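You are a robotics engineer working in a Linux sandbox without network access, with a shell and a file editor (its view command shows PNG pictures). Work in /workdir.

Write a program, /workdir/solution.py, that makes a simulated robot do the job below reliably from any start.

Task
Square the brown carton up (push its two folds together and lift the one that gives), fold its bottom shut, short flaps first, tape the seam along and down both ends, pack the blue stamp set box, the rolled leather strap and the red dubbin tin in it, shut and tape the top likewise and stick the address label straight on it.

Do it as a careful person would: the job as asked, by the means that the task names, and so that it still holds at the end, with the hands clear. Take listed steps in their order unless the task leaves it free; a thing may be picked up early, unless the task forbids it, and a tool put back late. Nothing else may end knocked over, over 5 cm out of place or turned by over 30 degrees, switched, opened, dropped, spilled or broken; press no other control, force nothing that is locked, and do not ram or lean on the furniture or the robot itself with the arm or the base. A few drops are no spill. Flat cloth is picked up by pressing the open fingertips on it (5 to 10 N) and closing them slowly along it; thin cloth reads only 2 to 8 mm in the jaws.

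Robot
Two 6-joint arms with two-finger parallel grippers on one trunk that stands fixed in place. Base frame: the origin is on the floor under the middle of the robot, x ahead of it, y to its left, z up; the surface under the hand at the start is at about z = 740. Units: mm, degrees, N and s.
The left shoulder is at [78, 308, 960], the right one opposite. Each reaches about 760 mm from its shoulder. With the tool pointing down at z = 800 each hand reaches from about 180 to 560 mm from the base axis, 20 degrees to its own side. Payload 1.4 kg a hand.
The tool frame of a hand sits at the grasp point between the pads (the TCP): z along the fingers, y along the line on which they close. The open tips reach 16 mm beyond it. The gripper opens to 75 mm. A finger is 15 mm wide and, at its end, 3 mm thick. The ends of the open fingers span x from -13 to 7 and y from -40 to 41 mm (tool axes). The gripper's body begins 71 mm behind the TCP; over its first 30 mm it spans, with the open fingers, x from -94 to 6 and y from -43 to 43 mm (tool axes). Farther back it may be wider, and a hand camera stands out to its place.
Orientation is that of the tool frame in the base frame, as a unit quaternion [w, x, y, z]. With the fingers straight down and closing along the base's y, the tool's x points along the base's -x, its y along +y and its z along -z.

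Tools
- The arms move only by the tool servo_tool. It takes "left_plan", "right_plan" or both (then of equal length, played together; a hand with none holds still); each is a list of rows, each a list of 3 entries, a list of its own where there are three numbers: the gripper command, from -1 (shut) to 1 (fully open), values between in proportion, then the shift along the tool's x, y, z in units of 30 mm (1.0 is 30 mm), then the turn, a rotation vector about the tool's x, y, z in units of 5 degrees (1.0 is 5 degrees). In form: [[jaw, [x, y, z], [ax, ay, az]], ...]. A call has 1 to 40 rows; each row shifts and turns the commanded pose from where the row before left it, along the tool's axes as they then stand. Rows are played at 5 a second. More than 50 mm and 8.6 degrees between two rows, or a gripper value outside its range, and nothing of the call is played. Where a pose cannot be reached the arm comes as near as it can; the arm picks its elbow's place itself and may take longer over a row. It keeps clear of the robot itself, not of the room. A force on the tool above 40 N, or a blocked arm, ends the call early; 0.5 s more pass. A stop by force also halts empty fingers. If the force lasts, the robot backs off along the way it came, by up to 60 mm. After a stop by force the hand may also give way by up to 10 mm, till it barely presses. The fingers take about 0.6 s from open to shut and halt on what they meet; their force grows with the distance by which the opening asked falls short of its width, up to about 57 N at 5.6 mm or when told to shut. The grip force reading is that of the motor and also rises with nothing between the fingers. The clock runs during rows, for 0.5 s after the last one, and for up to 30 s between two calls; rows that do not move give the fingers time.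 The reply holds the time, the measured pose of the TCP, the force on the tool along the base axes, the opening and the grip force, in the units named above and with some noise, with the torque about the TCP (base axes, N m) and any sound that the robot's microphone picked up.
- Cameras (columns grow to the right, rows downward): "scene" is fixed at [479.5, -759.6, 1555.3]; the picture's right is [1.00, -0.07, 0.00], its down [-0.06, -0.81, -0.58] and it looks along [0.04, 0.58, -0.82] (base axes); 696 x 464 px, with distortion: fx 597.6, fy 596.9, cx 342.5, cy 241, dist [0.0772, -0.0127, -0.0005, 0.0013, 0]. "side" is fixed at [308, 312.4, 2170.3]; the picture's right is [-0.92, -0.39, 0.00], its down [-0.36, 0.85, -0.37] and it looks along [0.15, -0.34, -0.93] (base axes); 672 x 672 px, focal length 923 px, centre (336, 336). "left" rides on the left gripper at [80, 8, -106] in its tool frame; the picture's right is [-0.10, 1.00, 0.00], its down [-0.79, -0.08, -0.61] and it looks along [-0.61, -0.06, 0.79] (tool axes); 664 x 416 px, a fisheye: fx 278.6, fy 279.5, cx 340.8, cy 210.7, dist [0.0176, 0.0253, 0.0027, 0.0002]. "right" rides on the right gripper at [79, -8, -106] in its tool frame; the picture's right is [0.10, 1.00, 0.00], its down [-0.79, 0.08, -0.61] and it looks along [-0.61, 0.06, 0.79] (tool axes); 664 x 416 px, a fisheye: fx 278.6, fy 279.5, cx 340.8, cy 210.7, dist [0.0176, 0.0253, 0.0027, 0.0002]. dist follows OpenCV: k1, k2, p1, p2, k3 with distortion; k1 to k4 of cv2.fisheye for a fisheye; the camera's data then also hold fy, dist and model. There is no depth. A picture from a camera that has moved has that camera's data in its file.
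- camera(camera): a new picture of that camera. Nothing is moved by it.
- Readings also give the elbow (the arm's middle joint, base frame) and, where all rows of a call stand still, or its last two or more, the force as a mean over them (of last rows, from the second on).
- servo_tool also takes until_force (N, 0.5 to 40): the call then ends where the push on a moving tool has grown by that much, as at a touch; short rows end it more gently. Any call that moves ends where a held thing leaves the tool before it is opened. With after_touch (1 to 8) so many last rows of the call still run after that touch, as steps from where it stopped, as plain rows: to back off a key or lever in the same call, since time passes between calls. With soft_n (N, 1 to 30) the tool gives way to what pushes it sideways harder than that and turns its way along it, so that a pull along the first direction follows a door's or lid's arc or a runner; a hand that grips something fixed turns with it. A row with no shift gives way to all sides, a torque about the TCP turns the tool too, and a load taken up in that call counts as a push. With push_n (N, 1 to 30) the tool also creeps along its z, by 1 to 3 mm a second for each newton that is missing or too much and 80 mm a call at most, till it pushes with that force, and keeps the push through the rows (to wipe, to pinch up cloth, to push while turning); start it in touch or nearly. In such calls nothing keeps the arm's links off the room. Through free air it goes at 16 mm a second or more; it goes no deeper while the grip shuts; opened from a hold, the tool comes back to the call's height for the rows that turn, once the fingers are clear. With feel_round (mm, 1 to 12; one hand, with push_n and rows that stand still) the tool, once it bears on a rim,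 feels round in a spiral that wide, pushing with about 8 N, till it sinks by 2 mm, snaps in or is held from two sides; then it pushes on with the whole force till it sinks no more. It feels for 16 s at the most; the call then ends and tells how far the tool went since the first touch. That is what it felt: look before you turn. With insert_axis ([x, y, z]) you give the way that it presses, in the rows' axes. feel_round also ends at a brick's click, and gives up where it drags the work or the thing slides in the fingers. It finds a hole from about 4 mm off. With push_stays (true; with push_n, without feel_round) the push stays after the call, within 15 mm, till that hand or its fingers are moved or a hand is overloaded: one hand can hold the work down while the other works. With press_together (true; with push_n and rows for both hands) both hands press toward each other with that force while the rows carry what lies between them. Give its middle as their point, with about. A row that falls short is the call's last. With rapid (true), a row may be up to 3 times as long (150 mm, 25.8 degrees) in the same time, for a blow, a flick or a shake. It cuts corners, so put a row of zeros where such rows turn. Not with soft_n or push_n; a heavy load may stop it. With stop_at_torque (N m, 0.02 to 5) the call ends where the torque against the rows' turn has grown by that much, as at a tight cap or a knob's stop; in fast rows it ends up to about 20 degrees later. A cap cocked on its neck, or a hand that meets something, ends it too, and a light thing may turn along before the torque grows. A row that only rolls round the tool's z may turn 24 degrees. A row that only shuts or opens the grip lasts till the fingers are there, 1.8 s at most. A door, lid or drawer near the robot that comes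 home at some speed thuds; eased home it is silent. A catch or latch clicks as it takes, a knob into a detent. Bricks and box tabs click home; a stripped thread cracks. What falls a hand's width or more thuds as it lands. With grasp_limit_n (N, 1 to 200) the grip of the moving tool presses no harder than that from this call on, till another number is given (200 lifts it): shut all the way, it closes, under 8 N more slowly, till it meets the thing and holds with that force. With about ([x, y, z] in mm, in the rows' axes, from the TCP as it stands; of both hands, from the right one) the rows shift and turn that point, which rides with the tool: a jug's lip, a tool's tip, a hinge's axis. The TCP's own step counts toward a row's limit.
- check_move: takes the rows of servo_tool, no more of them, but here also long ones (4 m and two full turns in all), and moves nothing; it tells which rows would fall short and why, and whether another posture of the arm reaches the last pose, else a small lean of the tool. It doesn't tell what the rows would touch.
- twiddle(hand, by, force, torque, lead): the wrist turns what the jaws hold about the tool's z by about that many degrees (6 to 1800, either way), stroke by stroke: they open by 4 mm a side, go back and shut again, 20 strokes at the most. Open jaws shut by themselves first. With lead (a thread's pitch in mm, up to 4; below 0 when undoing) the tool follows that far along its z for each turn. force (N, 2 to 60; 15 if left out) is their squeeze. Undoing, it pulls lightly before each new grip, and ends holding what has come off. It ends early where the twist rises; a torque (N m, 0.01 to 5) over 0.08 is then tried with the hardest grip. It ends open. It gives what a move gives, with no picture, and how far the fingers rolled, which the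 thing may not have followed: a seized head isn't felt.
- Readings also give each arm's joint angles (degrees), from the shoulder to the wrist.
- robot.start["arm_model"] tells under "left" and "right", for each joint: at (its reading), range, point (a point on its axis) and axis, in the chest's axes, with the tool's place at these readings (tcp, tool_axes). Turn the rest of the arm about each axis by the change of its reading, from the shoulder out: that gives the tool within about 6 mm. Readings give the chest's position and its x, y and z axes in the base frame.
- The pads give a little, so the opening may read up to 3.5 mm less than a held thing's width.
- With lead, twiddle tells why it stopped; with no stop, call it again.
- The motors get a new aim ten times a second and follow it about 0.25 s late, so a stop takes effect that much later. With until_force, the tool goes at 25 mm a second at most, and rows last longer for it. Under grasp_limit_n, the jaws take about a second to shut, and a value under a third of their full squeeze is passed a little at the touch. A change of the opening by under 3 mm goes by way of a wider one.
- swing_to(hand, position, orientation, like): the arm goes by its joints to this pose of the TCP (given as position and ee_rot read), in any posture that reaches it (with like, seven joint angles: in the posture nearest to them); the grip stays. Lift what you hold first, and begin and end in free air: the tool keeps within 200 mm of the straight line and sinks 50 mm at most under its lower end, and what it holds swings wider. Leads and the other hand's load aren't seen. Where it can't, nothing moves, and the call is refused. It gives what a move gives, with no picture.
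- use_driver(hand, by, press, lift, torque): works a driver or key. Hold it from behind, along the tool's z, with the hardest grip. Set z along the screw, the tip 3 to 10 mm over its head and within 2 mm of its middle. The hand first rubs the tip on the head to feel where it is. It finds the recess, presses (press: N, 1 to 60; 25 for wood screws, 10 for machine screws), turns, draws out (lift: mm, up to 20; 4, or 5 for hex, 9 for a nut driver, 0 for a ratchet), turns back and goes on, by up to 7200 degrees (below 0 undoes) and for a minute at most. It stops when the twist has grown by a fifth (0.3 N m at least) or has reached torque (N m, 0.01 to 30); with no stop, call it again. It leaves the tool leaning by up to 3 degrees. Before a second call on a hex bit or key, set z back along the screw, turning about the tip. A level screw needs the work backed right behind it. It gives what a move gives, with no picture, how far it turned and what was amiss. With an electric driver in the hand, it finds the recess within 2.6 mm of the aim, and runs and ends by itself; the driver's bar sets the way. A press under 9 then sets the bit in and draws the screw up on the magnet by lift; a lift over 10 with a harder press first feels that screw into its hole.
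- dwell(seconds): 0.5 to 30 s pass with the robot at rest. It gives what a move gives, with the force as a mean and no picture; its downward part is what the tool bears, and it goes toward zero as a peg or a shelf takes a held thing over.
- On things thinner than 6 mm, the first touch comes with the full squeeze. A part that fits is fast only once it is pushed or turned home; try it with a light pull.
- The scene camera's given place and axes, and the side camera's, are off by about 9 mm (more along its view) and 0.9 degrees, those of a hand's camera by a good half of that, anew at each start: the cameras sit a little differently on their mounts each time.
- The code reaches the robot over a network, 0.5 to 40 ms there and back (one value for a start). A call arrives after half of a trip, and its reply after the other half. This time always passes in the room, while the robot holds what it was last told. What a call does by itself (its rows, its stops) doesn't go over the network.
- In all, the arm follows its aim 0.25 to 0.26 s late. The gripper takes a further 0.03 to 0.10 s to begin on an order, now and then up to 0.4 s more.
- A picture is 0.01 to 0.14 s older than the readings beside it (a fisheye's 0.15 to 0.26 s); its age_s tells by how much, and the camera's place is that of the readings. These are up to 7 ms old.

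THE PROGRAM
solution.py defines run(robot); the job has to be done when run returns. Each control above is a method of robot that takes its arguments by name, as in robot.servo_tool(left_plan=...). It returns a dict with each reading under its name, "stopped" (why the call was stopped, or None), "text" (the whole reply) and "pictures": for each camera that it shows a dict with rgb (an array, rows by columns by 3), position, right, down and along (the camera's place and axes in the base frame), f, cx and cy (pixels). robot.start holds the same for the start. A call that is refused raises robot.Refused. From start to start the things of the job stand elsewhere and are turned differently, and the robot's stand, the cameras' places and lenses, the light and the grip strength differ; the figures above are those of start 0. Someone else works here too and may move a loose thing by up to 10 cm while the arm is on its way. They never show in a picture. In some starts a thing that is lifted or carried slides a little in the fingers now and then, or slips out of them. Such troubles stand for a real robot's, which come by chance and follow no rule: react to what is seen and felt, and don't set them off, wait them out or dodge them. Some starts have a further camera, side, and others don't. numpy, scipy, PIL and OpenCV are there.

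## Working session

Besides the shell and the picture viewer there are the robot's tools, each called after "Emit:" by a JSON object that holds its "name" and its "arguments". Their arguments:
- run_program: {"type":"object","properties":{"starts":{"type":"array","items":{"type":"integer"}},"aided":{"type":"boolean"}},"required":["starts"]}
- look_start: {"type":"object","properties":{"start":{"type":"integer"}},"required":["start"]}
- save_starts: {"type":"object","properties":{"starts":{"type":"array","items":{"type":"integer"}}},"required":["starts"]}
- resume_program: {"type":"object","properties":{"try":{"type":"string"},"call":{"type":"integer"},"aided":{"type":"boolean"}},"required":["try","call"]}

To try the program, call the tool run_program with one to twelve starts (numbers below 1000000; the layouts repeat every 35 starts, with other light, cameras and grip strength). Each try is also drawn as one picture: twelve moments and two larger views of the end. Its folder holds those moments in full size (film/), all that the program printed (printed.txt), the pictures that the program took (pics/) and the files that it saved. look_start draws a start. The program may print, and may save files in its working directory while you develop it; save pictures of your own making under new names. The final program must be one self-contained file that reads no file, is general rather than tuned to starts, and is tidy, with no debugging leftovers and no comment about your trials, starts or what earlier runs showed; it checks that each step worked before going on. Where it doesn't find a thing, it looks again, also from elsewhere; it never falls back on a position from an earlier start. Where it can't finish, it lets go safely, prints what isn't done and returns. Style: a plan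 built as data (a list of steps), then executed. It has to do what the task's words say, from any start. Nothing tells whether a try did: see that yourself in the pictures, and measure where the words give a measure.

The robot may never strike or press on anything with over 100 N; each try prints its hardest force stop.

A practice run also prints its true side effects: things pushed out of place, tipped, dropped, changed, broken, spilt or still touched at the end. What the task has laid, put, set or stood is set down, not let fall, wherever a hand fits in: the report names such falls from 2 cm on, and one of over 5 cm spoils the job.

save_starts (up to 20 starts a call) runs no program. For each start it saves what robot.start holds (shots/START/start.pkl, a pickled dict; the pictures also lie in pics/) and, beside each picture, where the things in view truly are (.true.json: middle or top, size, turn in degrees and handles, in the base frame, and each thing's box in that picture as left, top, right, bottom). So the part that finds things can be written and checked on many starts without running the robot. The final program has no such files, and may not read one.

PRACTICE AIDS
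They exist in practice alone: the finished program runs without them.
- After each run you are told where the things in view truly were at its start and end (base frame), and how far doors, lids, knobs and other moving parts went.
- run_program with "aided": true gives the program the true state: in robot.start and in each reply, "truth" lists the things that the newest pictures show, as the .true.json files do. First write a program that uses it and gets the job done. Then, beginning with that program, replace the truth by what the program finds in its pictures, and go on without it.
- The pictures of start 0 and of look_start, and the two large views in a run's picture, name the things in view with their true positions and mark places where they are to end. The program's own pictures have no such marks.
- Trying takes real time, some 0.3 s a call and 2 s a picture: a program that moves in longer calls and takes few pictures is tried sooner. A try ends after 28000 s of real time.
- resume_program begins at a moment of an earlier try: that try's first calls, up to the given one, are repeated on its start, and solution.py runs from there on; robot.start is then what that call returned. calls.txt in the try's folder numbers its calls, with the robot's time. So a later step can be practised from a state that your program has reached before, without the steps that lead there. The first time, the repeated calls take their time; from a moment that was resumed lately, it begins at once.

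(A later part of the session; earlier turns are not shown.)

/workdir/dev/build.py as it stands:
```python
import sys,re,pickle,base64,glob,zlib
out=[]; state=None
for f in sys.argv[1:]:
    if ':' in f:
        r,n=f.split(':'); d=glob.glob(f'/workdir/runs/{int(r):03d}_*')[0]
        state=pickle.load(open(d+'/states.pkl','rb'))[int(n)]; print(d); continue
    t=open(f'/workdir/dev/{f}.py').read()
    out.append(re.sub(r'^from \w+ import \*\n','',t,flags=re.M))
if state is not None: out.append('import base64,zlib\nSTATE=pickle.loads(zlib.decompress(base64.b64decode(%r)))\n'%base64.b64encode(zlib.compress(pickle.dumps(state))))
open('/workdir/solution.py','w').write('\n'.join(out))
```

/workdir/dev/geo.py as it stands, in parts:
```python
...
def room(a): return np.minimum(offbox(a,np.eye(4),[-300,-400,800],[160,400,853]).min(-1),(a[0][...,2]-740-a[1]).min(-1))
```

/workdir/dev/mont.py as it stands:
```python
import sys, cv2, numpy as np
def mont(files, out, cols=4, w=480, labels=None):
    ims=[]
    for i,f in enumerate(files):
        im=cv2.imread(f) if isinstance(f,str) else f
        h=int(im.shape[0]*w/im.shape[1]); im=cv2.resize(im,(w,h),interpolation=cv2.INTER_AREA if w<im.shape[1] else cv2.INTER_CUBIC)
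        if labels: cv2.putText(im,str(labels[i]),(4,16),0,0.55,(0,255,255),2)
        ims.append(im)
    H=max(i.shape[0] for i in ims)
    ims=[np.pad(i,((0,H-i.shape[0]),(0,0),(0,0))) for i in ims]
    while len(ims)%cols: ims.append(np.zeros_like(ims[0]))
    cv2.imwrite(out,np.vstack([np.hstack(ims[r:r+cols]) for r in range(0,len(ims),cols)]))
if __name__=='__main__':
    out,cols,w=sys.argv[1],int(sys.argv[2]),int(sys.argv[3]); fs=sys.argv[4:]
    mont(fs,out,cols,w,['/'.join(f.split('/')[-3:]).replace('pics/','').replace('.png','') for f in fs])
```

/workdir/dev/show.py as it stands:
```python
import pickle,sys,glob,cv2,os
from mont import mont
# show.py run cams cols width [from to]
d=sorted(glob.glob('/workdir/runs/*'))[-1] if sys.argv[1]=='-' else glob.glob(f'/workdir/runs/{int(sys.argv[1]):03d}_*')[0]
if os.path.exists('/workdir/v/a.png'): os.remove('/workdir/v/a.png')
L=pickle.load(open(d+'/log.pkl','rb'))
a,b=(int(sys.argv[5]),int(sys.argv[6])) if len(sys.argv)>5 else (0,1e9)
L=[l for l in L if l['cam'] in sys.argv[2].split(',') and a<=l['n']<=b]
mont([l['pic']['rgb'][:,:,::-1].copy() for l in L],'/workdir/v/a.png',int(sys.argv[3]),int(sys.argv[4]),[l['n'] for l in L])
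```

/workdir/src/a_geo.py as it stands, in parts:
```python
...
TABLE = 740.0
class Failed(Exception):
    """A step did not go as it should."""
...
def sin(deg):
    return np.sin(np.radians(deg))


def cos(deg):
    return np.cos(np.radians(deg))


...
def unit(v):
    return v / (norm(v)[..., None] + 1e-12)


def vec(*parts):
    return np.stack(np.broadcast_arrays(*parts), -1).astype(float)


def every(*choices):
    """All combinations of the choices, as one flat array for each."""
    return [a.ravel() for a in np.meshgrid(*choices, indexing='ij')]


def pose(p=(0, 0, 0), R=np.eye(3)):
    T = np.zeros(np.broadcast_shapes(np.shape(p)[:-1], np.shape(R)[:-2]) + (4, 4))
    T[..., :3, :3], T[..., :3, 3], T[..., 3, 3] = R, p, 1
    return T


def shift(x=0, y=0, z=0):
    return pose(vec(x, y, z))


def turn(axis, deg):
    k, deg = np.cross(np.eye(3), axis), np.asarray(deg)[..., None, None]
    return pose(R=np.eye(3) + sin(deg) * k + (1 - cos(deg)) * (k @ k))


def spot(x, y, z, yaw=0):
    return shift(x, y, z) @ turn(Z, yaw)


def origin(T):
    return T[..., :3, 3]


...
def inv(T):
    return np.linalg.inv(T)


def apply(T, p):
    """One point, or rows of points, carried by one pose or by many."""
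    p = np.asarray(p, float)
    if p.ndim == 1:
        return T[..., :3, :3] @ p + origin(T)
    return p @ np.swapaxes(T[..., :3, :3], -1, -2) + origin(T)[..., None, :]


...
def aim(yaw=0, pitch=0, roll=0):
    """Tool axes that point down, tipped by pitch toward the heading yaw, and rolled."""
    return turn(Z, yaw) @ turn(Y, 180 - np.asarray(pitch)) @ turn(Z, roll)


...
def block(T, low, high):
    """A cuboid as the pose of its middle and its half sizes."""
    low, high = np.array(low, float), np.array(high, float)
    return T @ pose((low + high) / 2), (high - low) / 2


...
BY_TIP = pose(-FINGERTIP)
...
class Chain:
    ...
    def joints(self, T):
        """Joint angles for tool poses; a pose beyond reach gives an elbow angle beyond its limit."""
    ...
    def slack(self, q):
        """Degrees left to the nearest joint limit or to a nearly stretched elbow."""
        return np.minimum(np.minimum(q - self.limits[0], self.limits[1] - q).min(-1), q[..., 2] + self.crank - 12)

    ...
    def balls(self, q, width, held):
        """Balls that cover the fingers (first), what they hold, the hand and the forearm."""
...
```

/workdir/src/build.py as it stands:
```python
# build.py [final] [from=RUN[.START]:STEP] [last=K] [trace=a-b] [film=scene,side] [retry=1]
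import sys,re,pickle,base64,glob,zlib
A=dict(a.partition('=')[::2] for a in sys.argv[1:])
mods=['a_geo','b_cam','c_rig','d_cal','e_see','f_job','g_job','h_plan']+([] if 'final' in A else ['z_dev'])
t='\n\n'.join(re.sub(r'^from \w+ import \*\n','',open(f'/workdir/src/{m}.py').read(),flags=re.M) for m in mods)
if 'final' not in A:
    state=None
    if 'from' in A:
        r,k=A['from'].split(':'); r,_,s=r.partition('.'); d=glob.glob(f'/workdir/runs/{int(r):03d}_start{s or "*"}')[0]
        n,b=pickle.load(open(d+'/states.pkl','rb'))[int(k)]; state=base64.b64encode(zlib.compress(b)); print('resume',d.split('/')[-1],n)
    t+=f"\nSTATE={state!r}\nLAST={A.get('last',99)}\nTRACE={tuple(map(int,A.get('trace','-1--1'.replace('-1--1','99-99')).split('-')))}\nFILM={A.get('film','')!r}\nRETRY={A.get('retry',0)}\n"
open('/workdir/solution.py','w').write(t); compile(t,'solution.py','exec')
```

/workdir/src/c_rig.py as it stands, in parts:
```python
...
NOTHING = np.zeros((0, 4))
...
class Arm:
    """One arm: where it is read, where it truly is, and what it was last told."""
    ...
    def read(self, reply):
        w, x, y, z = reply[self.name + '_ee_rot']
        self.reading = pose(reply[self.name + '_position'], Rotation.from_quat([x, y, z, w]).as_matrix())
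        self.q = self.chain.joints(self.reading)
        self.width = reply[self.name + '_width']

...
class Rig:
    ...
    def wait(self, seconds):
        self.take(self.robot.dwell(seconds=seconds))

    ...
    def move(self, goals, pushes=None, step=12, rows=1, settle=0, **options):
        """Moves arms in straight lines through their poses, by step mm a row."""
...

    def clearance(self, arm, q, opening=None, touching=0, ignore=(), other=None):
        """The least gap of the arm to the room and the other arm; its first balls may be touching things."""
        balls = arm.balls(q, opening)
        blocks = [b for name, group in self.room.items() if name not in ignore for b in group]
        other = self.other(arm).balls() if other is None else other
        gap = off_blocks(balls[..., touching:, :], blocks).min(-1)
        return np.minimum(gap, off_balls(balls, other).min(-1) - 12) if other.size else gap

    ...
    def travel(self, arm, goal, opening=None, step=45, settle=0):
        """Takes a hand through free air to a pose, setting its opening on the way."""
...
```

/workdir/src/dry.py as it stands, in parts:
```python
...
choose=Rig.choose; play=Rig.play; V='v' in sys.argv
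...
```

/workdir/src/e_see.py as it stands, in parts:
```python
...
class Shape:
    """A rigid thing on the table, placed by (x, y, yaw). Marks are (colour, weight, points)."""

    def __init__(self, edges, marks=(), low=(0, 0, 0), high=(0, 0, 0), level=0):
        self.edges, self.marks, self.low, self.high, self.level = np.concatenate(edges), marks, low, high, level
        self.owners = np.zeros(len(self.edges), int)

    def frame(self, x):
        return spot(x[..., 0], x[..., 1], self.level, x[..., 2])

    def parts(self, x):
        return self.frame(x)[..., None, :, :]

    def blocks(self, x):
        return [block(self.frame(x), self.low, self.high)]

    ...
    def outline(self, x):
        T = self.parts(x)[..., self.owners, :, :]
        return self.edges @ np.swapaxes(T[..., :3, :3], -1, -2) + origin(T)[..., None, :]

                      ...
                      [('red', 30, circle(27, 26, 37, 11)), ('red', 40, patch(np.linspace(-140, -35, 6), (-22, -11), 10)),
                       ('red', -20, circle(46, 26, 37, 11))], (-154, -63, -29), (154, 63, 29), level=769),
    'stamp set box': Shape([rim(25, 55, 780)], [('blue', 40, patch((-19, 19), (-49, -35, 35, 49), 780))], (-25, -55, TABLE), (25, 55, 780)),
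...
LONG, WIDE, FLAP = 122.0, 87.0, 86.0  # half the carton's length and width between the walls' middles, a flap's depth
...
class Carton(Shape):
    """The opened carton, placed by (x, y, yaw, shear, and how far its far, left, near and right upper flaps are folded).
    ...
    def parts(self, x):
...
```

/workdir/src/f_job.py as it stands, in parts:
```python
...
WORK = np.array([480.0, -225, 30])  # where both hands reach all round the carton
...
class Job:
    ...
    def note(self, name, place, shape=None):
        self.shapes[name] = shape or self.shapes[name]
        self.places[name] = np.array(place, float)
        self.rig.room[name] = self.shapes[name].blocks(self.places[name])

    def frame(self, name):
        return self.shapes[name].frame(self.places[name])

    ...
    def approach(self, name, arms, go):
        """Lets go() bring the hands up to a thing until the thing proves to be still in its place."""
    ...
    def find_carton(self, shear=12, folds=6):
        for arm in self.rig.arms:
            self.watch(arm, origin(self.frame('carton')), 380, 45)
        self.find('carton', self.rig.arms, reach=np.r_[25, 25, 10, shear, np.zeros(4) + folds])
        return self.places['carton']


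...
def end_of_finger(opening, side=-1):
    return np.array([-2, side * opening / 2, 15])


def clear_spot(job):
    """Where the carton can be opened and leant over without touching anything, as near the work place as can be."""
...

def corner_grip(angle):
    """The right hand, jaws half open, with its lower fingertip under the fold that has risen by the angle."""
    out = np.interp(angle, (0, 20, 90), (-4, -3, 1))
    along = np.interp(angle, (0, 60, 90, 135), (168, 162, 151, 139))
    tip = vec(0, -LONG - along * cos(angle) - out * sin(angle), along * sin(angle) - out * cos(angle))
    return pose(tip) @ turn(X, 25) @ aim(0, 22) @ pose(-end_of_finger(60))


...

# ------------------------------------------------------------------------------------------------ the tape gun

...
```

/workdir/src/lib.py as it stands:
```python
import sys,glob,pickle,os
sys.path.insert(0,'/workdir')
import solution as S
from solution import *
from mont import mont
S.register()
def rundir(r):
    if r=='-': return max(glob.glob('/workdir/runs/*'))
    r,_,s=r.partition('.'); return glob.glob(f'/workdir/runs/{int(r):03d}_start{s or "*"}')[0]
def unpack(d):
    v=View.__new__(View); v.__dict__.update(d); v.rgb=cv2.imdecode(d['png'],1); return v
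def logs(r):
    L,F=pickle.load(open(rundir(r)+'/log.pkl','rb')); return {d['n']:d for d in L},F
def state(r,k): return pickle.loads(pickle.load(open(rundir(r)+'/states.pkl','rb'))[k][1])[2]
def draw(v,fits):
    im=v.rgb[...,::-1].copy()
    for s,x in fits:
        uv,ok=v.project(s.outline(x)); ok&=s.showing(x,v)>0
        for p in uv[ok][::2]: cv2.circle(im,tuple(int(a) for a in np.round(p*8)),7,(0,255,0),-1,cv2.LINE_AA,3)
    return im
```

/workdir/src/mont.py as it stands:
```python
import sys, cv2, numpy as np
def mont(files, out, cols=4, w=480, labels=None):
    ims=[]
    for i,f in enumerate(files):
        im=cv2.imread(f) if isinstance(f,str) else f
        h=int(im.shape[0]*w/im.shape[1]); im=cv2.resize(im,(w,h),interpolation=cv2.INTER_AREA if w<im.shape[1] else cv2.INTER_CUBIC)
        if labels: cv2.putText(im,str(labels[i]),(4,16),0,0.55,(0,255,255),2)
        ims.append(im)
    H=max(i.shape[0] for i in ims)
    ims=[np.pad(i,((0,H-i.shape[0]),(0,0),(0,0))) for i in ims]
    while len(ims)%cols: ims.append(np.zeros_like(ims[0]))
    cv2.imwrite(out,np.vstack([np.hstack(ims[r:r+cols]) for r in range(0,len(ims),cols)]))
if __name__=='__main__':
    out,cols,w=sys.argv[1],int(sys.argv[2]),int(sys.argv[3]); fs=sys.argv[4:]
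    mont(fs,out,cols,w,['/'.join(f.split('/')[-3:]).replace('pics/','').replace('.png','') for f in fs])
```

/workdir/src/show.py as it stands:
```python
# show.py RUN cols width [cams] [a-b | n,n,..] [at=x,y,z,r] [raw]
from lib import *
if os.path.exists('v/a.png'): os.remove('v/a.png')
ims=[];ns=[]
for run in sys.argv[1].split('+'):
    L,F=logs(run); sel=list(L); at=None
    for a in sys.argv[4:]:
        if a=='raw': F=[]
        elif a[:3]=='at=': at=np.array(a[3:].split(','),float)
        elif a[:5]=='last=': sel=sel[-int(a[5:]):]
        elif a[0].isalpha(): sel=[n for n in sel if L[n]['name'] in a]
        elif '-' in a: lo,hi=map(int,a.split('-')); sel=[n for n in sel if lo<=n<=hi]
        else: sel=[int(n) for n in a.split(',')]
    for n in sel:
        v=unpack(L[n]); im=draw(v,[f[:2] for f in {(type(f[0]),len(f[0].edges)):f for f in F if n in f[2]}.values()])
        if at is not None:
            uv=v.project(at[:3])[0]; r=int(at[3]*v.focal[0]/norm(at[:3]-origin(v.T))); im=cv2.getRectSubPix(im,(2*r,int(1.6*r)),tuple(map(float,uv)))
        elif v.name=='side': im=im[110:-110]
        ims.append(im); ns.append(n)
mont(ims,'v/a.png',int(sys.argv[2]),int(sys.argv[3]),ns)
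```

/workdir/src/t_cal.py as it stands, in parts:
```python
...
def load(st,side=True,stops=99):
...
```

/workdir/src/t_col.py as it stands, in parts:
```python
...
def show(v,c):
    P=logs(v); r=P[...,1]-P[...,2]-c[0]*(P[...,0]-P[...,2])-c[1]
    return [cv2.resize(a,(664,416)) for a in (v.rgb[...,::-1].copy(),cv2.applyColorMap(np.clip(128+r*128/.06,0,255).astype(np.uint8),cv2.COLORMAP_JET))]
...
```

```bash
cd /workdir && python3 - <<'E'
p='src/f_job.py'; t=open(p).read()
a=t.index("def corner_grip"); b=t.index("# ------------------------------------------------------------------------------------------------ the tape gun")
t=t[:a]+'''def corner_grips(angle):
    """Ways for the right hand, jaws half open, to have its lower fingertip under the fold that has risen by the angle."""
    out = np.interp(angle, (0, 20, 90), (-4, -3, 1))
    along = np.interp(angle, (0, 60, 90, 135), (168, 162, 151, 139))
    tip = vec(0, -LONG - along * cos(angle) - out * sin(angle), along * sin(angle) - out * cos(angle))
    return pose(tip) @ (turn(X, 25) @ aim(0, np.arange(15, 50, 6)) @ pose(-end_of_finger(60)))[:, None]


def square_up(job):
    rig, left, right = job.rig, job.left, job.right
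    lean, pitch = every((25, 32, 39, 46), (5, 15, 25, 35))
    pushers = (shift(0, LONG + 1, 4) @ turn(X, -lean) @ aim(0, pitch) @ BY_TIP)[:, None]
    angles = np.array([0, 0, 0, 0, 6, 12, 20, 30, 40, 50, 60, 70, 80, 90])
    gaps, heights = np.r_[10, 11, 10, np.interp(angles[3:], (30, 60), (-14, -6))], np.r_[90, 14, np.zeros(12)]

    def paths():
        start = job.places['flat carton']
        x, y, yaw = (start + (1 - cos(angles))[:, None] * (clear_spot(job) - start)).T
        ways = {left: spot(x, y, TABLE, yaw) @ shift(0, gaps, heights) @ pushers,
                right: spot(x, y, TABLE, yaw) @ shift(0, -gaps, heights) @ corner_grips(angles)}
        return {arm: T[rig.choose(arm, T, 25 * T[:, 0, 2, 2], opening=0, touching=4, ignore=['flat carton'], other=NOTHING)]
                for arm, T in ways.items()}

    def go():
        for (arm, path), opening in zip(paths().items(), (0, 60)):
            rig.travel(arm, path[0], opening)
    job.approach('flat carton', rig.arms, go)
    ways = paths()
    for part, step, settle in ((1, 25, 2), (2, 6, 1), (3, 6, 0), (slice(4, None), 8, 0)):
        rig.move({arm: path[part] for arm, path in ways.items()}, step=step, settle=settle)
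    job.note('carton', np.r_[clear_spot(job), np.zeros(5)], Carton(True, False))
    del rig.room['flat carton']
    for attempt in range(3):
        lean_over(job, reach_for=attempt > 0)
        if job.find_carton(shear=30, folds=3)[3] < 13:
            return
    raise Failed('the carton does not stay square')


def lean_over(job, reach_for):
    """Bends the walls well past upright, so that they spring back to square."""
    rig, left, right = job.rig, job.left, job.right
    x, y, yaw, shear = job.places['carton'][:4]
    floor, angles = spot(x, y, TABLE, yaw), np.linspace(90 - shear, 135, 6)
    along, ways = floor[:3, 1], floor @ corner_grips(angles)
    ways = np.concatenate([pose(45 * Z - 40 * along) @ ways[:, :1], ways], 1)
    path = ways[rig.choose(right, ways, 25 * ways[:, 0, 2, 2], ignore=['carton'], other=NOTHING)]
    if reach_for:
        rig.travel(right, path[0], 60, settle=1)
    rig.move({right: path[1]}, {right: 1.5 * along - 7 * Z}, step=6)
    if not reach_for:
        rig.move({left: [pose(30 * along + 25 * Z) @ left.goal, pose(170 * along + 100 * Z) @ left.goal]}, step=30)
    rig.move({right: path[2:]}, {right: 2.5 * along - 7 * Z}, step=10)
    rig.wait(5)
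    rig.move({right: path[-2:0:-1]}, {right: -2 * Z}, step=14)
    rig.move({right: path[0]}, {right: 0 * Z})


def turn_over(job):
    """Lifts the carton by its end walls and sets it on the work place a quarter turn on, its near side up.

    The left hand's two fingertips turn it; the right hand's shut fingers are the pivot.
    """
    rig, left, right = job.rig, job.left, job.right
    carton, place = job.shapes['carton'], job.places['carton']
    angle, lift, share, gap = np.array([(0, 0, 0, 30), (0, 0, 0, 8), (0, 0, 0, 0), (0, 14, 0, 0), (15, 18, 0, 0), (30, 18, 0, 0),
                                        (45, 18, 0, 0), (60, 18, .1, 0), (75, 18, .3, 0), (90, 18, .6, 0), (90, 14, 1, 0),
                                        (90, 1, 1, 0), (90, 1, 1, 2), (90, 1, 1, 30)]).T
    points = apply(inv(carton.frame(place)), carton.outline(place).reshape(-1, 3))
    x, y, yaw = (place[:3] + np.outer(share, WORK - place[:3])).T
    middles = spot(x, y, TABLE + lift - apply(turn(Y, angle), points)[..., 2].min(-1), yaw)
    walls = middles @ turn(Y, angle) @ inv(carton.frame(place)) @ carton.parts(place)[[1, 3], None] @ shift(2 + gap)
    spin, tilt = every(np.arange(0, 360, 10), (15, 25, 35))
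    around, lean, roll = every(np.arange(0, 91, 15), (36, 44, 52), (0, 180))
    ways = {left: (walls[0] @ (turn(X, spin) @ aim(180, 90 - tilt) @ BY_TIP)[:, None], tilt / 5),
            right: (pose(origin(walls[1])) @ turn(Z, yaw) @ (turn(Y, -around) @ turn(X, 90 - lean) @ aim(0, 0, roll) @ BY_TIP)[:, None], lean / 3)}
    paths = {arm: T[rig.choose(arm, T, cost, opening=60, ignore=['carton'], other=NOTHING)] for arm, (T, cost) in ways.items()}
    rig.travel(left, paths[left][0], 60)
    rig.travel(right, paths[right][0], 0)
    for first, last, force, step in ((1, 2, 0, 12), (2, 3, 0, 4), (2, 3, 6, 4), (3, 9, 6, 10), (9, 12, 6, 9), (12, 13, 0, 1), (13, 14, 0, 12)):
        inward = force * unit(origin(walls[1, last - 1]) - origin(walls[0, last - 1]))
        rig.move({arm: path[first:last] for arm, path in paths.items()}, {left: inward, right: -inward}, step=step, settle=2 * (first == 1))
    job.note('carton', np.r_[WORK, place[3], 0, 0, 0, 0], Carton(not carton.lying, carton.shut or not carton.lying))
    job.find_carton()


'''+t[b:]
open(p,'w').write(t)
E
cat > src/dryall.sh <<'E'
cd /workdir; (python3 src/dry.py $(seq 0 17) > /tmp/o1 2>&1 & python3 src/dry.py $(seq 18 34) >/tmp/o2 2>&1; wait); cat /tmp/o1 /tmp/o2 | grep -vE "cpu [0-9]+$" | sed "s/'move:[0-9]*', 'play:[0-9]*', //; s/, 'req:[0-9]*'//; s/'//g" | cut -c1-170 | head -${1:-14}; cat /tmp/o1 /tmp/o2 | grep -c " ok "
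E
python3 src/build.py && python3 src/dry.py 1 v | tail -4; sh src/dryall.sh
```

```text
    choose way_in right 0 of 5 ease 25
2 lay the tape gun ready 81 {'slack': (21, 'r', 498), 'room': (35, 'r', 1075)}
    choose turn_over left 14 of 108 ease 25
1 FAIL 3 Failed('the right hand has no room to work') ['turn_over:1046', 'choose:450', 'req:30']
0 FAIL 3 Failed(the right hand has no room to work) [turn_over:1046, choose:450]
1 FAIL 3 Failed(the right hand has no room to work) [turn_over:1046, choose:450]
2 FAIL 3 Failed(the right hand has no room to work) [turn_over:1046, choose:450]
3 FAIL 3 Failed(the right hand has no room to work) [turn_over:1046, choose:450]
4 FAIL 3 Failed(the right hand has no room to work) [turn_over:1046, choose:450]
5 FAIL 3 Failed(the right hand has no room to work) [turn_over:1046, choose:450]
6 FAIL 3 Failed(the right hand has no room to work) [turn_over:1046, choose:450]
7 FAIL 3 Failed(the right hand has no room to work) [turn_over:1046, choose:450]
8 FAIL 3 Failed(the right hand has no room to work) [turn_over:1046, choose:450]
9 FAIL 3 Failed(the right hand has no room to work) [turn_over:1046, choose:450]
10 FAIL 3 Failed(the right hand has no room to work) [turn_over:1046, choose:450]
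11 FAIL 3 Failed(the right hand has no room to work) [turn_over:1046, choose:450]
12 FAIL 3 Failed(the right hand has no room to work) [turn_over:1046, choose:450]
13 FAIL 3 Failed(the right hand has no room to work) [turn_over:1046, choose:450]
0
```

```bash
cd /workdir && cat > src/t1.py <<'E'
from lib import *
d=pickle.load(open('shots/1/start.pkl','rb')); L,R=Arm('left',d),Arm('right',d); print(R.chain.limits)
for W in ((480,-225,30),(470,-215,25),(460,-215,20),(450,-215,10)):
  print(W)
  for lean in (36,44,52,60):
    o=[]
    for around in range(0,91,15):
        rolls=np.arange(-180,180,15)
        T=spot(W[0],W[1],np.array([793,915]),W[2])@shift(0,-154)@(turn(Y,-around)@turn(X,90-lean)@aim(0,0,rolls)@BY_TIP)[:,None]
        q=R.joints(T); s=R.chain.slack(q).min(-1); b=R.balls(q,0)[...,4:,:]
        wall=(-154-apply(inv(spot(W[0],W[1],0,W[2])),b[...,:3])[...,1]-b[...,3]).min((1,2)); tab=(b[...,2]-740-b[...,3]).min((1,2))
        k=np.minimum(np.minimum(s,wall+6),tab).argmax(); o.append('%4d/%3d/%3d r%4d'%(s[k],wall[k],tab[k],rolls[k]))
    print(lean,' |'.join(o))
E
python3 src/t1.py
```

```text
[[-148.  -88.  -88.  -88.  -88. -118.]
 [ 173.  118.   85.   88.   88.  118.]]
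(480, -225, 30)
36  -44/-119/ 50 r 150 | -41/-113/ 44 r 165 | -39/-108/ 28 r 165 | -41/-103/ 23 r-165 | -47/-101/ 37 r-120 | -58/-102/ 34 r -90 | -77/-105/-14 r -45
44  -38/-123/ 54 r 135 | -34/-116/ 48 r 150 | -31/-109/ 36 r 165 | -30/-103/ 20 r-180 | -34/-100/  9 r-150 | -42/-100/ 29 r -90 | -77/-104/-31 r -30
52  -32/-128/ 67 r 135 | -27/-121/ 61 r 150 | -22/-112/ 45 r 150 | -19/-105/ 25 r 165 | -16/-100/  2 r 150 | -14/-102/-19 r 165 | -78/-104/-44 r   0
60  -28/-135/ 74 r 135 | -21/-126/ 72 r 135 | -14/-117/ 58 r 135 | -12/-111/ 42 r 105 |  14/-122/ 37 r  90 |  10/-124/  6 r 105 | -16/-122/-36 r 135
(470, -215, 25)
36  -43/-82/ 48 r 150 | -39/-76/ 35 r 150 | -37/-70/ 25 r 165 | -38/-65/ 18 r-165 | -39/-64/  4 r-150 | -44/-64/ 21 r-105 | -68/-69/ 14 r -90
44  -37/-87/ 53 r 135 | -32/-80/ 47 r 150 | -28/-72/ 32 r 150 | -25/-66/ 16 r 150 | -19/-65/ -3 r 150 | -22/-65/-23 r-180 | -54/-65/  7 r -90
52  -32/-93/ 68 r 135 | -25/-85/ 59 r 135 | -19/-76/ 47 r 135 | -13/-75/ 40 r  90 |   6/-83/ 29 r  90 |   9/-80/  2 r 105 | -48/-67/-36 r-135
60  -27/-100/ 76 r 135 | -20/-91/ 73 r 135 | -12/-89/ 64 r  90 |  17/-106/ 51 r  90 |  23/-111/ 23 r 105 |  11/-112/ -6 r 120 | -32/-91/-42 r 150
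(460, -215, 20)
36  -42/-52/ 39 r 135 | -38/-46/ 33 r 150 | -34/-41/ 20 r 135 | -33/-37/  7 r 135 | -24/-37/-10 r 165 | -31/-35/-27 r-165 | -51/-34/ -9 r-105
44  -36/-57/ 53 r 135 | -31/-50/ 47 r 150 | -25/-45/ 32 r 120 | -21/-43/ 28 r  90 |  -7/-47/ 20 r  90 | -14/-39/ -1 r 105 | -43/-40/ -9 r-105
52  -31/-64/ 69 r 135 | -24/-56/ 60 r 120 | -16/-57/ 58 r  75 |  10/-72/ 40 r  90 |  20/-74/ 16 r 105 |   9/-71/-10 r 120 | -32/-61/-42 r 150
60  -26/-72/ 78 r 120 | -17/-69/ 75 r  90 |   8/-87/ 72 r  75 |  29/-97/ 51 r  90 |  23/-100/ 23 r 105 |  12/-97/ -6 r 120 | -32/-66/-42 r 150
(450, -215, 10)
36  -28/-19/ 66 r-180 | -14/-20/ 40 r 165 |  -6/-12/ 18 r 135 |  -1/ -9/  4 r 120 |  -1/ -5/  0 r 105 |  -1/-13/-11 r-135 | -35/  7/-24 r-120
44  -20/-25/ 61 r 150 | -12/-17/ 43 r  90 |   3/-25/ 36 r  90 |  16/-29/ 19 r 105 |  18/-28/  0 r 120 |   8/-23/-14 r 120 | -30/  0/-24 r-120
52  -20/-24/ 64 r 105 |  -2/-35/ 62 r  75 |  16/-45/ 50 r  90 |  31/-52/ 31 r 105 |  21/-53/  7 r 120 |  10/-49/-18 r 135 |  -4/-22/ -9 r 105
60  -23/-34/ 77 r  75 |   7/-53/ 76 r  75 |  28/-66/ 64 r  90 |  36/-74/ 51 r  90 |  25/-75/ 14 r 120 |  16/-62/-15 r 135 | -12/-24/-24 r 120
```

```bash
cd /workdir && python3 - <<'E'
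p='src/f_job.py'; t=open(p).read()
a=t.index("    middles = spot(x, y, TABLE + lift"); b=t.index("    for first, last, force, step in")
t=t[:a]+'''    frames = spot(x, y, TABLE + lift - apply(turn(Y, angle), points)[..., 2].min(-1), yaw) @ turn(Y, angle)
    walls = frames @ inv(carton.frame(place)) @ carton.parts(place)[[1, 3], None] @ shift(2 + gap)
    spin, tilt = every(np.arange(0, 360, 10), (15, 25, 35))
    around, lean = every(np.arange(10, 71, 10), (14, 20, 26, 32))
    pivots = turn(Y, -around) @ turn(X, lean) @ aim() @ pose(-end_of_finger(81, 1))
    ways = {left: walls[0] @ (turn(X, spin) @ aim(180, 90 - tilt) @ BY_TIP)[:, None],
            right: pose(origin(walls[1])) @ turn(Z, yaw) @ pivots[:, None]}
    swept = [block(frames, points.min(0), points.max(0))]
    paths = {arm: T[rig.choose(arm, T, opening=75, touching=6, ignore=['carton'], also=swept, other=NOTHING)] for arm, T in ways.items()}
    rig.travel(left, paths[left][0], 60)
    rig.travel(right, paths[right][0], 75)
'''+t[b:]
open(p,'w').write(t)
p='src/c_rig.py'; t=open(p).read()
t=t.replace("ignore=(), other=None):","ignore=(), also=(), other=None):").replace("for b in group]\n","for b in group] + list(also)\n")
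open(p,'w').write(t)
E
python3 src/build.py && python3 src/dry.py 1 v | tail -4; sh src/dryall.sh;  python3 src/build.py trace=1-3 film=scene
```

```text
    choose turn_over left 20 of 108 ease 17
    choose turn_over right 22 of 28 ease 16
3 stand the carton bottom up 105 {'slack': (12, 'r', 498), 'room': (16, 'r', 498)}
1 ok 105 s cpu 1
16 FAIL 1 Failed(the right hand has no room to work) [square_up:996, approach:927, go:994, paths:990, choose:450]
19 FAIL 1 Failed(the left hand has no room to work) [square_up:996, approach:927, go:994, paths:990, choose:450]
23 FAIL 1 Failed(the right hand has no room to work) [square_up:996, approach:927, go:994, paths:990, choose:450]
26 FAIL 1 Failed(the right hand has no room to work) [square_up:996, approach:927, go:994, paths:990, choose:450]
27 FAIL 1 Failed(the right hand has no room to work) [square_up:996, approach:927, go:994, paths:990, choose:450]
28 FAIL 1 Failed(the right hand has no room to work) [square_up:996, approach:927, go:994, paths:990, choose:450]
29 FAIL 2 Failed(the right hand has no room to work) [park_gun:1102, take_gun:1074, approach:927, <lambda>:1074, way_in:1073, choose:450]
32 FAIL 1 Failed(the right hand has no room to work) [square_up:996, approach:927, go:994, paths:990, choose:450]
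27
```

Emit:
{"name": "run_program", "arguments": {"starts": [1], "aided": true}}

```text
start 1: the program ran to its end; ended at 96 s after 72 calls; force stops 1, the hardest at 40 N; side effects: prize carton is still touched; prize carton right is still touched; picture: runs/031_start1/film.png
truly, at the start (base frame, mm): brown carton middle [424.0, -41.0, 742.0], turned -84.0 degrees; blue stamp set box middle [429.0, 225.0, 762.0], turned -90.0 degrees; brown carton inside top [380.0, -46.0, 828.0], turned -84.0 degrees; rolled leather strap middle [341.0, 268.0, 760.0], turned -90.0 degrees; red dubbin tin middle [341.0, 182.0, 764.0], turned -90.0 degrees; address label middle [537.0, 193.0, 815.0], turned -89.0 degrees; brown carton left bottom flap middle [331.0, -15.0, 749.0], turned to 0.0 degrees (shut 90.0, open 0.0); brown carton front bottom flap middle [331.0, -51.0, 742.0], turned to 0.0 degrees (shut 90.0, open 0.0); brown carton back bottom flap middle [348.0, -220.0, 752.0], turned to 0.0 degrees (shut 90.0, open 0.0); brown carton left wall middle [421.0, -7.0, 749.0], turned to 2.0 degrees (shut 90.0, open 0.0); brown carton right bottom flap middle [355.0, -254.0, 745.0], turned to -0.0 degrees (shut 90.0, open 0.0); brown carton back wall middle [441.0, -211.0, 752.0], turned to 178.0 degrees (shut 90.0, open 0.0); brown carton right wall middle [445.0, -246.0, 745.0], turned to 2.0 degrees (shut 90.0, open 0.0); brown carton left top flap middle [510.0, 2.0, 749.0], turned to 0.0 degrees (shut 90.0, open 0.0); brown carton front top flap middle [518.0, -32.0, 742.0], turned to 0.0 degrees (shut 90.0, open 0.0); brown carton back top flap middle [535.0, -201.0, 752.0], turned to 0.0 degrees (shut 90.0, open 0.0)
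truly, at the end (base frame, mm): brown carton middle [426.0, -46.0, 753.0], turned -84.0 degrees; blue stamp set box middle [429.0, 225.0, 762.0], turned -90.0 degrees; brown carton inside top [381.0, -42.0, 840.0], turned -84.0 degrees; rolled leather strap middle [341.0, 268.0, 760.0], turned -90.0 degrees; red dubbin tin middle [341.0, 182.0, 764.0], turned -90.0 degrees; address label middle [537.0, 193.0, 815.0], turned -89.0 degrees; brown carton right wall middle [448.0, -249.0, 776.0], turned to 2.0 degrees (shut 90.0, open 0.0); brown carton left wall middle [423.0, -11.0, 757.0], turned to 2.0 degrees (shut 90.0, open 0.0); brown carton back wall middle [444.0, -213.0, 780.0], turned to 178.0 degrees (shut 90.0, open 0.0); brown carton right bottom flap middle [358.0, -258.0, 776.0], turned to -0.0 degrees (shut 90.0, open 0.0); brown carton right top flap middle [537.0, -240.0, 776.0], turned to -0.0 degrees (shut 90.0, open 0.0); brown carton left bottom flap middle [333.0, -20.0, 757.0], turned to 0.0 degrees (shut 90.0, open 0.0); brown carton left top flap middle [512.0, -1.0, 757.0], turned to 0.0 degrees (shut 90.0, open 0.0); brown carton back bottom flap middle [350.0, -223.0, 780.0], turned to 0.0 degrees (shut 90.0, open 0.0); brown carton back top flap middle [537.0, -204.0, 780.0], turned to 0.0 degrees (shut 90.0, open 0.0); prize tray middle [383.0, 225.0, 746.0], turned -90.0 degrees
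truly, parts that move: brown carton left bottom flap turns from 90 (shut) to 0 (open) degrees: 0 at the start, 0 to 0 on the way, 0 at the end; brown carton front bottom flap turns from 90 (shut) to 0 (open) degrees: 0 at the start, 0 to 0 on the way, 0 at the end; brown carton back bottom flap turns from 90 (shut) to 0 (open) degrees: 0 at the start, 0 to 0 on the way, 0 at the end; brown carton left wall turns from 90 (shut) to 0 (open) degrees: 2 at the start, 2 to 2 on the way, 2 at the end; brown carton right bottom flap turns from 90 (shut) to 0 (open) degrees: -0 at the start, -0 to -0 on the way, -0 at the end; brown carton back wall turns from 90 (shut) to 0 (open) degrees: 178 at the start, 178 to 178 on the way, 178 at the end; brown carton right wall turns from 90 (shut) to 0 (open) degrees: 2 at the start, 2 to 2 on the way, 2 at the end; brown carton left top flap turns from 90 (shut) to 0 (open) degrees: 0 at the start, 0 to 0 on the way, 0 at the end
```

```bash
cd /workdir && cat > src/out.sh <<'E'
cd /workdir; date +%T; n=$(ls runs | tail -1 | cut -c1-3); for d in runs/${R:-$n}_*; do echo $d; cut -c1-${W:-200} $d/out.txt | grep -E "${G:-.}" | tail -${T:-200}; done; [ -n "$1" ] && python3 src/show.py - "$@"; true
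E
sh src/out.sh 5 300 scene 60-999 at=450,-220,820,300
```

```text
20:04:40
runs/031_start1
  see 48 flat carton 431,-42,6 ev 72,70 
  see 48 tape gun 480,-452,11 ev 80,98 
  see 48 label 542,195,1 ev 98,96 
  see 48 tray 388,227,0 ev 82,77 
  see 48 stamp set box 434,225,1 ev 65,97 
  see 48 dubbin tin 347,184,0 ev 86,87 
  see 48 leather strap 346,270,0 ev 89,92 
DONE 0 find the things call 49 t=78
  see 56 flat carton 430,-43,6 ev 64,74 
    57 square_up l e-3,1,2,0,1,0 F0,1,2 w0 r e-1,2,0,0,0,1 F0,0,1 w60 | 424,-41,742 y-84 t0
    61 square_up l e0,-1,-1,0,0,0 F0,1,1 w0 r e-1,-1,1,0,0,0 F0,0,1 w60 | 424,-41,742 y-84 t0
    64 square_up l e2,7,-1,1,0,0 F-4,8,11 w0 r e3,-11,-2,-3,0,-1 F0,-7,6 w60 | 425,-47,742 y-84 t0
    66 square_up l e0,0,0,0,0,0 F-2,2,5 w0 r e0,0,0,0,0,0 F0,0,1 w60 | 426,-46,753 y-84 t6
FAIL 67 Failed('the move was stopped: stopped in row 9 (left hand): the force on the tool passed its limit at 40 N (the readings are from after the stop); the commanded pose is now the measured one') 
```

View /workdir/v/a.png

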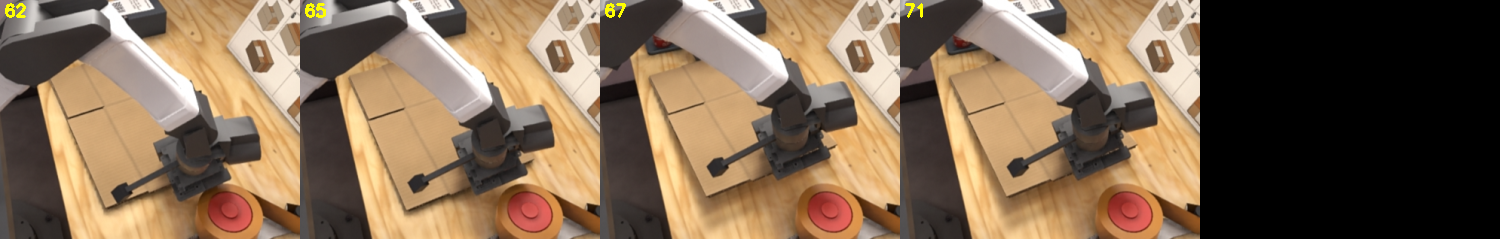

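```bash
cd /workdir && python3 - <<'E'
p='src/f_job.py'; t=open(p).read()
t=t.replace("(25, 32, 39, 46), (5, 15, 25, 35))","(28, 35, 42), (5, 15, 25, 35, 45))").replace("shift(0, LONG + 1, 4) @ turn","shift(0, LONG + 3, 3) @ turn")
a=t.index("    angles = np.array([0, 0, 0, 0, 6"); b=t.index("        return {arm: T[rig.choose(arm, T, 25")
t=t[:a]+'''    angle, share, left_gap, left_lift, right_gap, right_lift = np.array([
        (0, 0, 10, 90, 10, 90), (0, 0, 9, 14, 11, 14), (0, 0, 8, 1, 10, 1), (0, 0, 0, 0, -2, 1), (0, 0, 0, -3, -22, 5),
        (8, 0, 0, -3, -24, 5), (20, 0, 0, -3, -24, 3), (35, 0, 0, -3, -22, 0), (50, 0, 0, -3, -16, 0), (65, 0, 0, -3, -10, 0),
        (70, 0, -2, 8, -7, 0), (80, .5, -6, 8, -7, 0), (90, 1, -6, 8, -7, 0)]).T

    def paths():
        start = job.places['flat carton']
        x, y, yaw = (start + np.outer(share, clear_spot(job) - start)).T
        ways = {left: spot(x, y, TABLE, yaw) @ shift(0, left_gap, left_lift) @ pushers,
                right: spot(x, y, TABLE, yaw) @ shift(0, -right_gap, right_lift) @ corner_grips(angle)}
'''+t[b:]
t=t.replace("(3, 6, 0), (slice(4, None), 8, 0))","(slice(3, 5), 6, 0), (slice(5, 8), 8, 0), (slice(8, 10), 8, 0), (slice(10, None), 10, 0))")
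t=t.replace("opening=0, touching=4, ignore=['flat carton']","opening=60 * (arm is right), touching=4, ignore=['flat carton']")
open(p,'w').write(t)
p='src/e_see.py'; t=open(p).read()
t=t.replace("marks=(), low=(0, 0, 0), high=(0, 0, 0), level=0):","marks, *bounds, level=0):").replace("self.low, self.high, self.level = np.concatenate(edges), marks, low, high, level","self.bounds, self.level = np.concatenate(edges), marks, bounds, level")
t=t.replace("return [block(self.frame(x), self.low, self.high)]","return [block(self.frame(x), *corners) for corners in zip(self.bounds[::2], self.bounds[1::2])]")
t=t.replace("Marks are (colour, weight, points).","Marks are (colour, weight, points); bounds are pairs of corners.")
t=t.replace("(-154, -63, -29), (154, 63, 29), level","(-154, -28, -29), (-20, -5, 18), (-10, -38, -29), (85, 60, 29),\n                      (85, -62, -29), (154, 0, 29), level")
open(p,'w').write(t)
E
python3 src/build.py; sh src/dryall.sh;  python3 src/build.py trace=1-3 film=side from=31:1
```

```text
2 FAIL 1 Failed(the right hand has no room to work) [square_up:999, approach:928, go:997, paths:993, choose:450]
10 FAIL 1 Failed(the left hand has no room to work) [square_up:999, approach:928, go:997, paths:993, choose:450]
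11 ok 108 s cpu 1 1:room(1, l, 1002)
19 FAIL 1 Failed(the left hand has no room to work) [square_up:999, approach:928, go:997, paths:993, choose:450]
23 ok 108 s cpu 1 1:room(2, l, 1002)
29 FAIL 2 Failed(the right hand has no room to work) [park_gun:1105, take_gun:1077, approach:928, <lambda>:1077, way_in:1076, choose:450]
31
resume 031_start1 49
```

Emit:
{"name": "resume_program", "arguments": {"try": "031_start1", "call": 49, "aided": true}}

```text
start 1: the program ran to its end; ended at 101 s after 26 calls; force stops 1, the hardest at 46 N; side effects: prize carton right is still touched; prize carton left is still touched; picture: runs/032_start1/film.png
truly, at the start (base frame, mm): brown carton middle [424.0, -41.0, 742.0], turned -84.0 degrees; blue stamp set box middle [429.0, 225.0, 762.0], turned -90.0 degrees; brown carton inside top [380.0, -46.0, 828.0], turned -84.0 degrees; rolled leather strap middle [341.0, 268.0, 760.0], turned -90.0 degrees; red dubbin tin middle [341.0, 182.0, 764.0], turned -90.0 degrees; address label middle [537.0, 193.0, 815.0], turned -89.0 degrees; brown carton left bottom flap middle [331.0, -15.0, 749.0], turned to 0.0 degrees (shut 90.0, open 0.0); brown carton front bottom flap middle [331.0, -51.0, 742.0], turned to 0.0 degrees (shut 90.0, open 0.0); brown carton back bottom flap middle [348.0, -220.0, 752.0], turned to 0.0 degrees (shut 90.0, open 0.0); brown carton left wall middle [421.0, -7.0, 749.0], turned to 2.0 degrees (shut 90.0, open 0.0); brown carton right bottom flap middle [355.0, -254.0, 745.0], turned to -0.0 degrees (shut 90.0, open 0.0); brown carton back wall middle [441.0, -211.0, 752.0], turned to 178.0 degrees (shut 90.0, open 0.0); brown carton right wall middle [445.0, -246.0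, 745.0], turned to 2.0 degrees (shut 90.0, open 0.0); brown carton left top flap middle [510.0, 2.0, 749.0], turned to 0.0 degrees (shut 90.0, open 0.0); brown carton front top flap middle [518.0, -32.0, 742.0], turned to 0.0 degrees (shut 90.0, open 0.0); brown carton back top flap middle [535.0, -201.0, 752.0], turned to 0.0 degrees (shut 90.0, open 0.0)
truly, at the end (base frame, mm): brown carton middle [429.0, -20.0, 784.0], turned -82.0 degrees; blue stamp set box middle [429.0, 225.0, 762.0], turned -90.0 degrees; brown carton inside top [381.0, 4.0, 865.0], turned -82.0 degrees; rolled leather strap middle [341.0, 268.0, 760.0], turned -90.0 degrees; red dubbin tin middle [341.0, 182.0, 764.0], turned -90.0 degrees; address label middle [537.0, 193.0, 815.0], turned -89.0 degrees; brown carton right wall middle [457.0, -209.0, 859.0], turned to 2.1 degrees (shut 90.0, open 0.0); brown carton left wall middle [424.0, 15.0, 778.0], turned to 2.1 degrees (shut 90.0, open 0.0); brown carton back wall middle [452.0, -174.0, 853.0], turned to 177.9 degrees (shut 90.0, open 0.0); brown carton right bottom flap middle [368.0, -222.0, 859.0], turned to -0.0 degrees (shut 90.0, open 0.0); brown carton right top flap middle [546.0, -196.0, 859.0], turned to -0.0 degrees (shut 90.0, open 0.0); brown carton left bottom flap middle [335.0, 2.0, 778.0], turned to 0.0 degrees (shut 90.0, open 0.0); brown carton left top flap middle [513.0, 28.0, 778.0], turned to 0.0 degrees (shut 90.0, open 0.0); prize tray middle [383.0, 225.0, 746.0], turned -90.0 degrees; brown carton back bottom flap middle [359.0, -188.0, 853.0], turned to 0.0 degrees (shut 90.0, open 0.0); brown carton back top flap middle [545.0, -160.0, 853.0], turned to 0.0 degrees (shut 90.0, open 0.0)
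truly, parts that move: brown carton left bottom flap turns from 90 (shut) to 0 (open) degrees: 0 at the start, 0 to 0 on the way, 0 at the end; brown carton front bottom flap turns from 90 (shut) to 0 (open) degrees: 0 at the start, 0 to 0 on the way, 0 at the end; brown carton back bottom flap turns from 90 (shut) to 0 (open) degrees: 0 at the start, 0 to 0 on the way, 0 at the end; brown carton left wall turns from 90 (shut) to 0 (open) degrees: 2 at the start, 2 to 2.1 on the way, 2.1 at the end; brown carton right bottom flap turns from 90 (shut) to 0 (open) degrees: -0 at the start, -0 to -0 on the way, -0 at the end; brown carton back wall turns from 90 (shut) to 0 (open) degrees: 178 at the start, 177.9 to 178 on the way, 177.9 at the end; brown carton right wall turns from 90 (shut) to 0 (open) degrees: 2 at the start, 2 to 2.1 on the way, 2.1 at the end; brown carton left top flap turns from 90 (shut) to 0 (open) degrees: 0 at the start, 0 to 0 on the way, 0 at the end
```

```bash
cd /workdir && sh src/out.sh 7 220 side 60-999 at=450,-280,820,330
```

```text
20:07:59
runs/032_start1
  see 56 flat carton 431,-43,6 ev 68,78 
    57 square_up l e-4,0,3,0,1,0 F0,0,1 w0 r e-1,2,0,0,0,0 F0,1,1 w60 | 424,-41,742 y-84 t0
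    61 square_up l e0,-1,-1,0,0,0 F0,0,2 w0 r e-1,-1,0,0,0,0 F0,1,1 w60 | 424,-41,742 y-84 t0
    63 square_up l e2,0,1,0,-1,0 F-2,3,6 w0 r e5,-12,-4,-3,-1,0 F3,-6,-2 w60 | 426,-40,742 y-83 t0
    65 square_up l e2,0,1,0,-1,0 F-1,3,7 w0 r e12,-30,-9,-9,-3,0 F1,-11,2 w61 | 428,-37,767 y-82 t12
    67 square_up l e2,0,1,0,0,1 F-2,5,9 w0 r e27,-57,-6,-17,-7,0 F4,-23,7 w62 | 432,-31,784 y-80 t21
    69 square_up l e0,0,0,0,0,0 F-1,2,4 w0 r e0,0,0,0,0,0 F2,-2,0 w60 | 429,-20,784 y-81 t21 lw=2
FAIL 70 Failed('the move was stopped: stopped in row 8 (left hand): the force on the tool passed its limit at 46 N (the readings are from after the stop); the commanded pose is now the measured one') 
```

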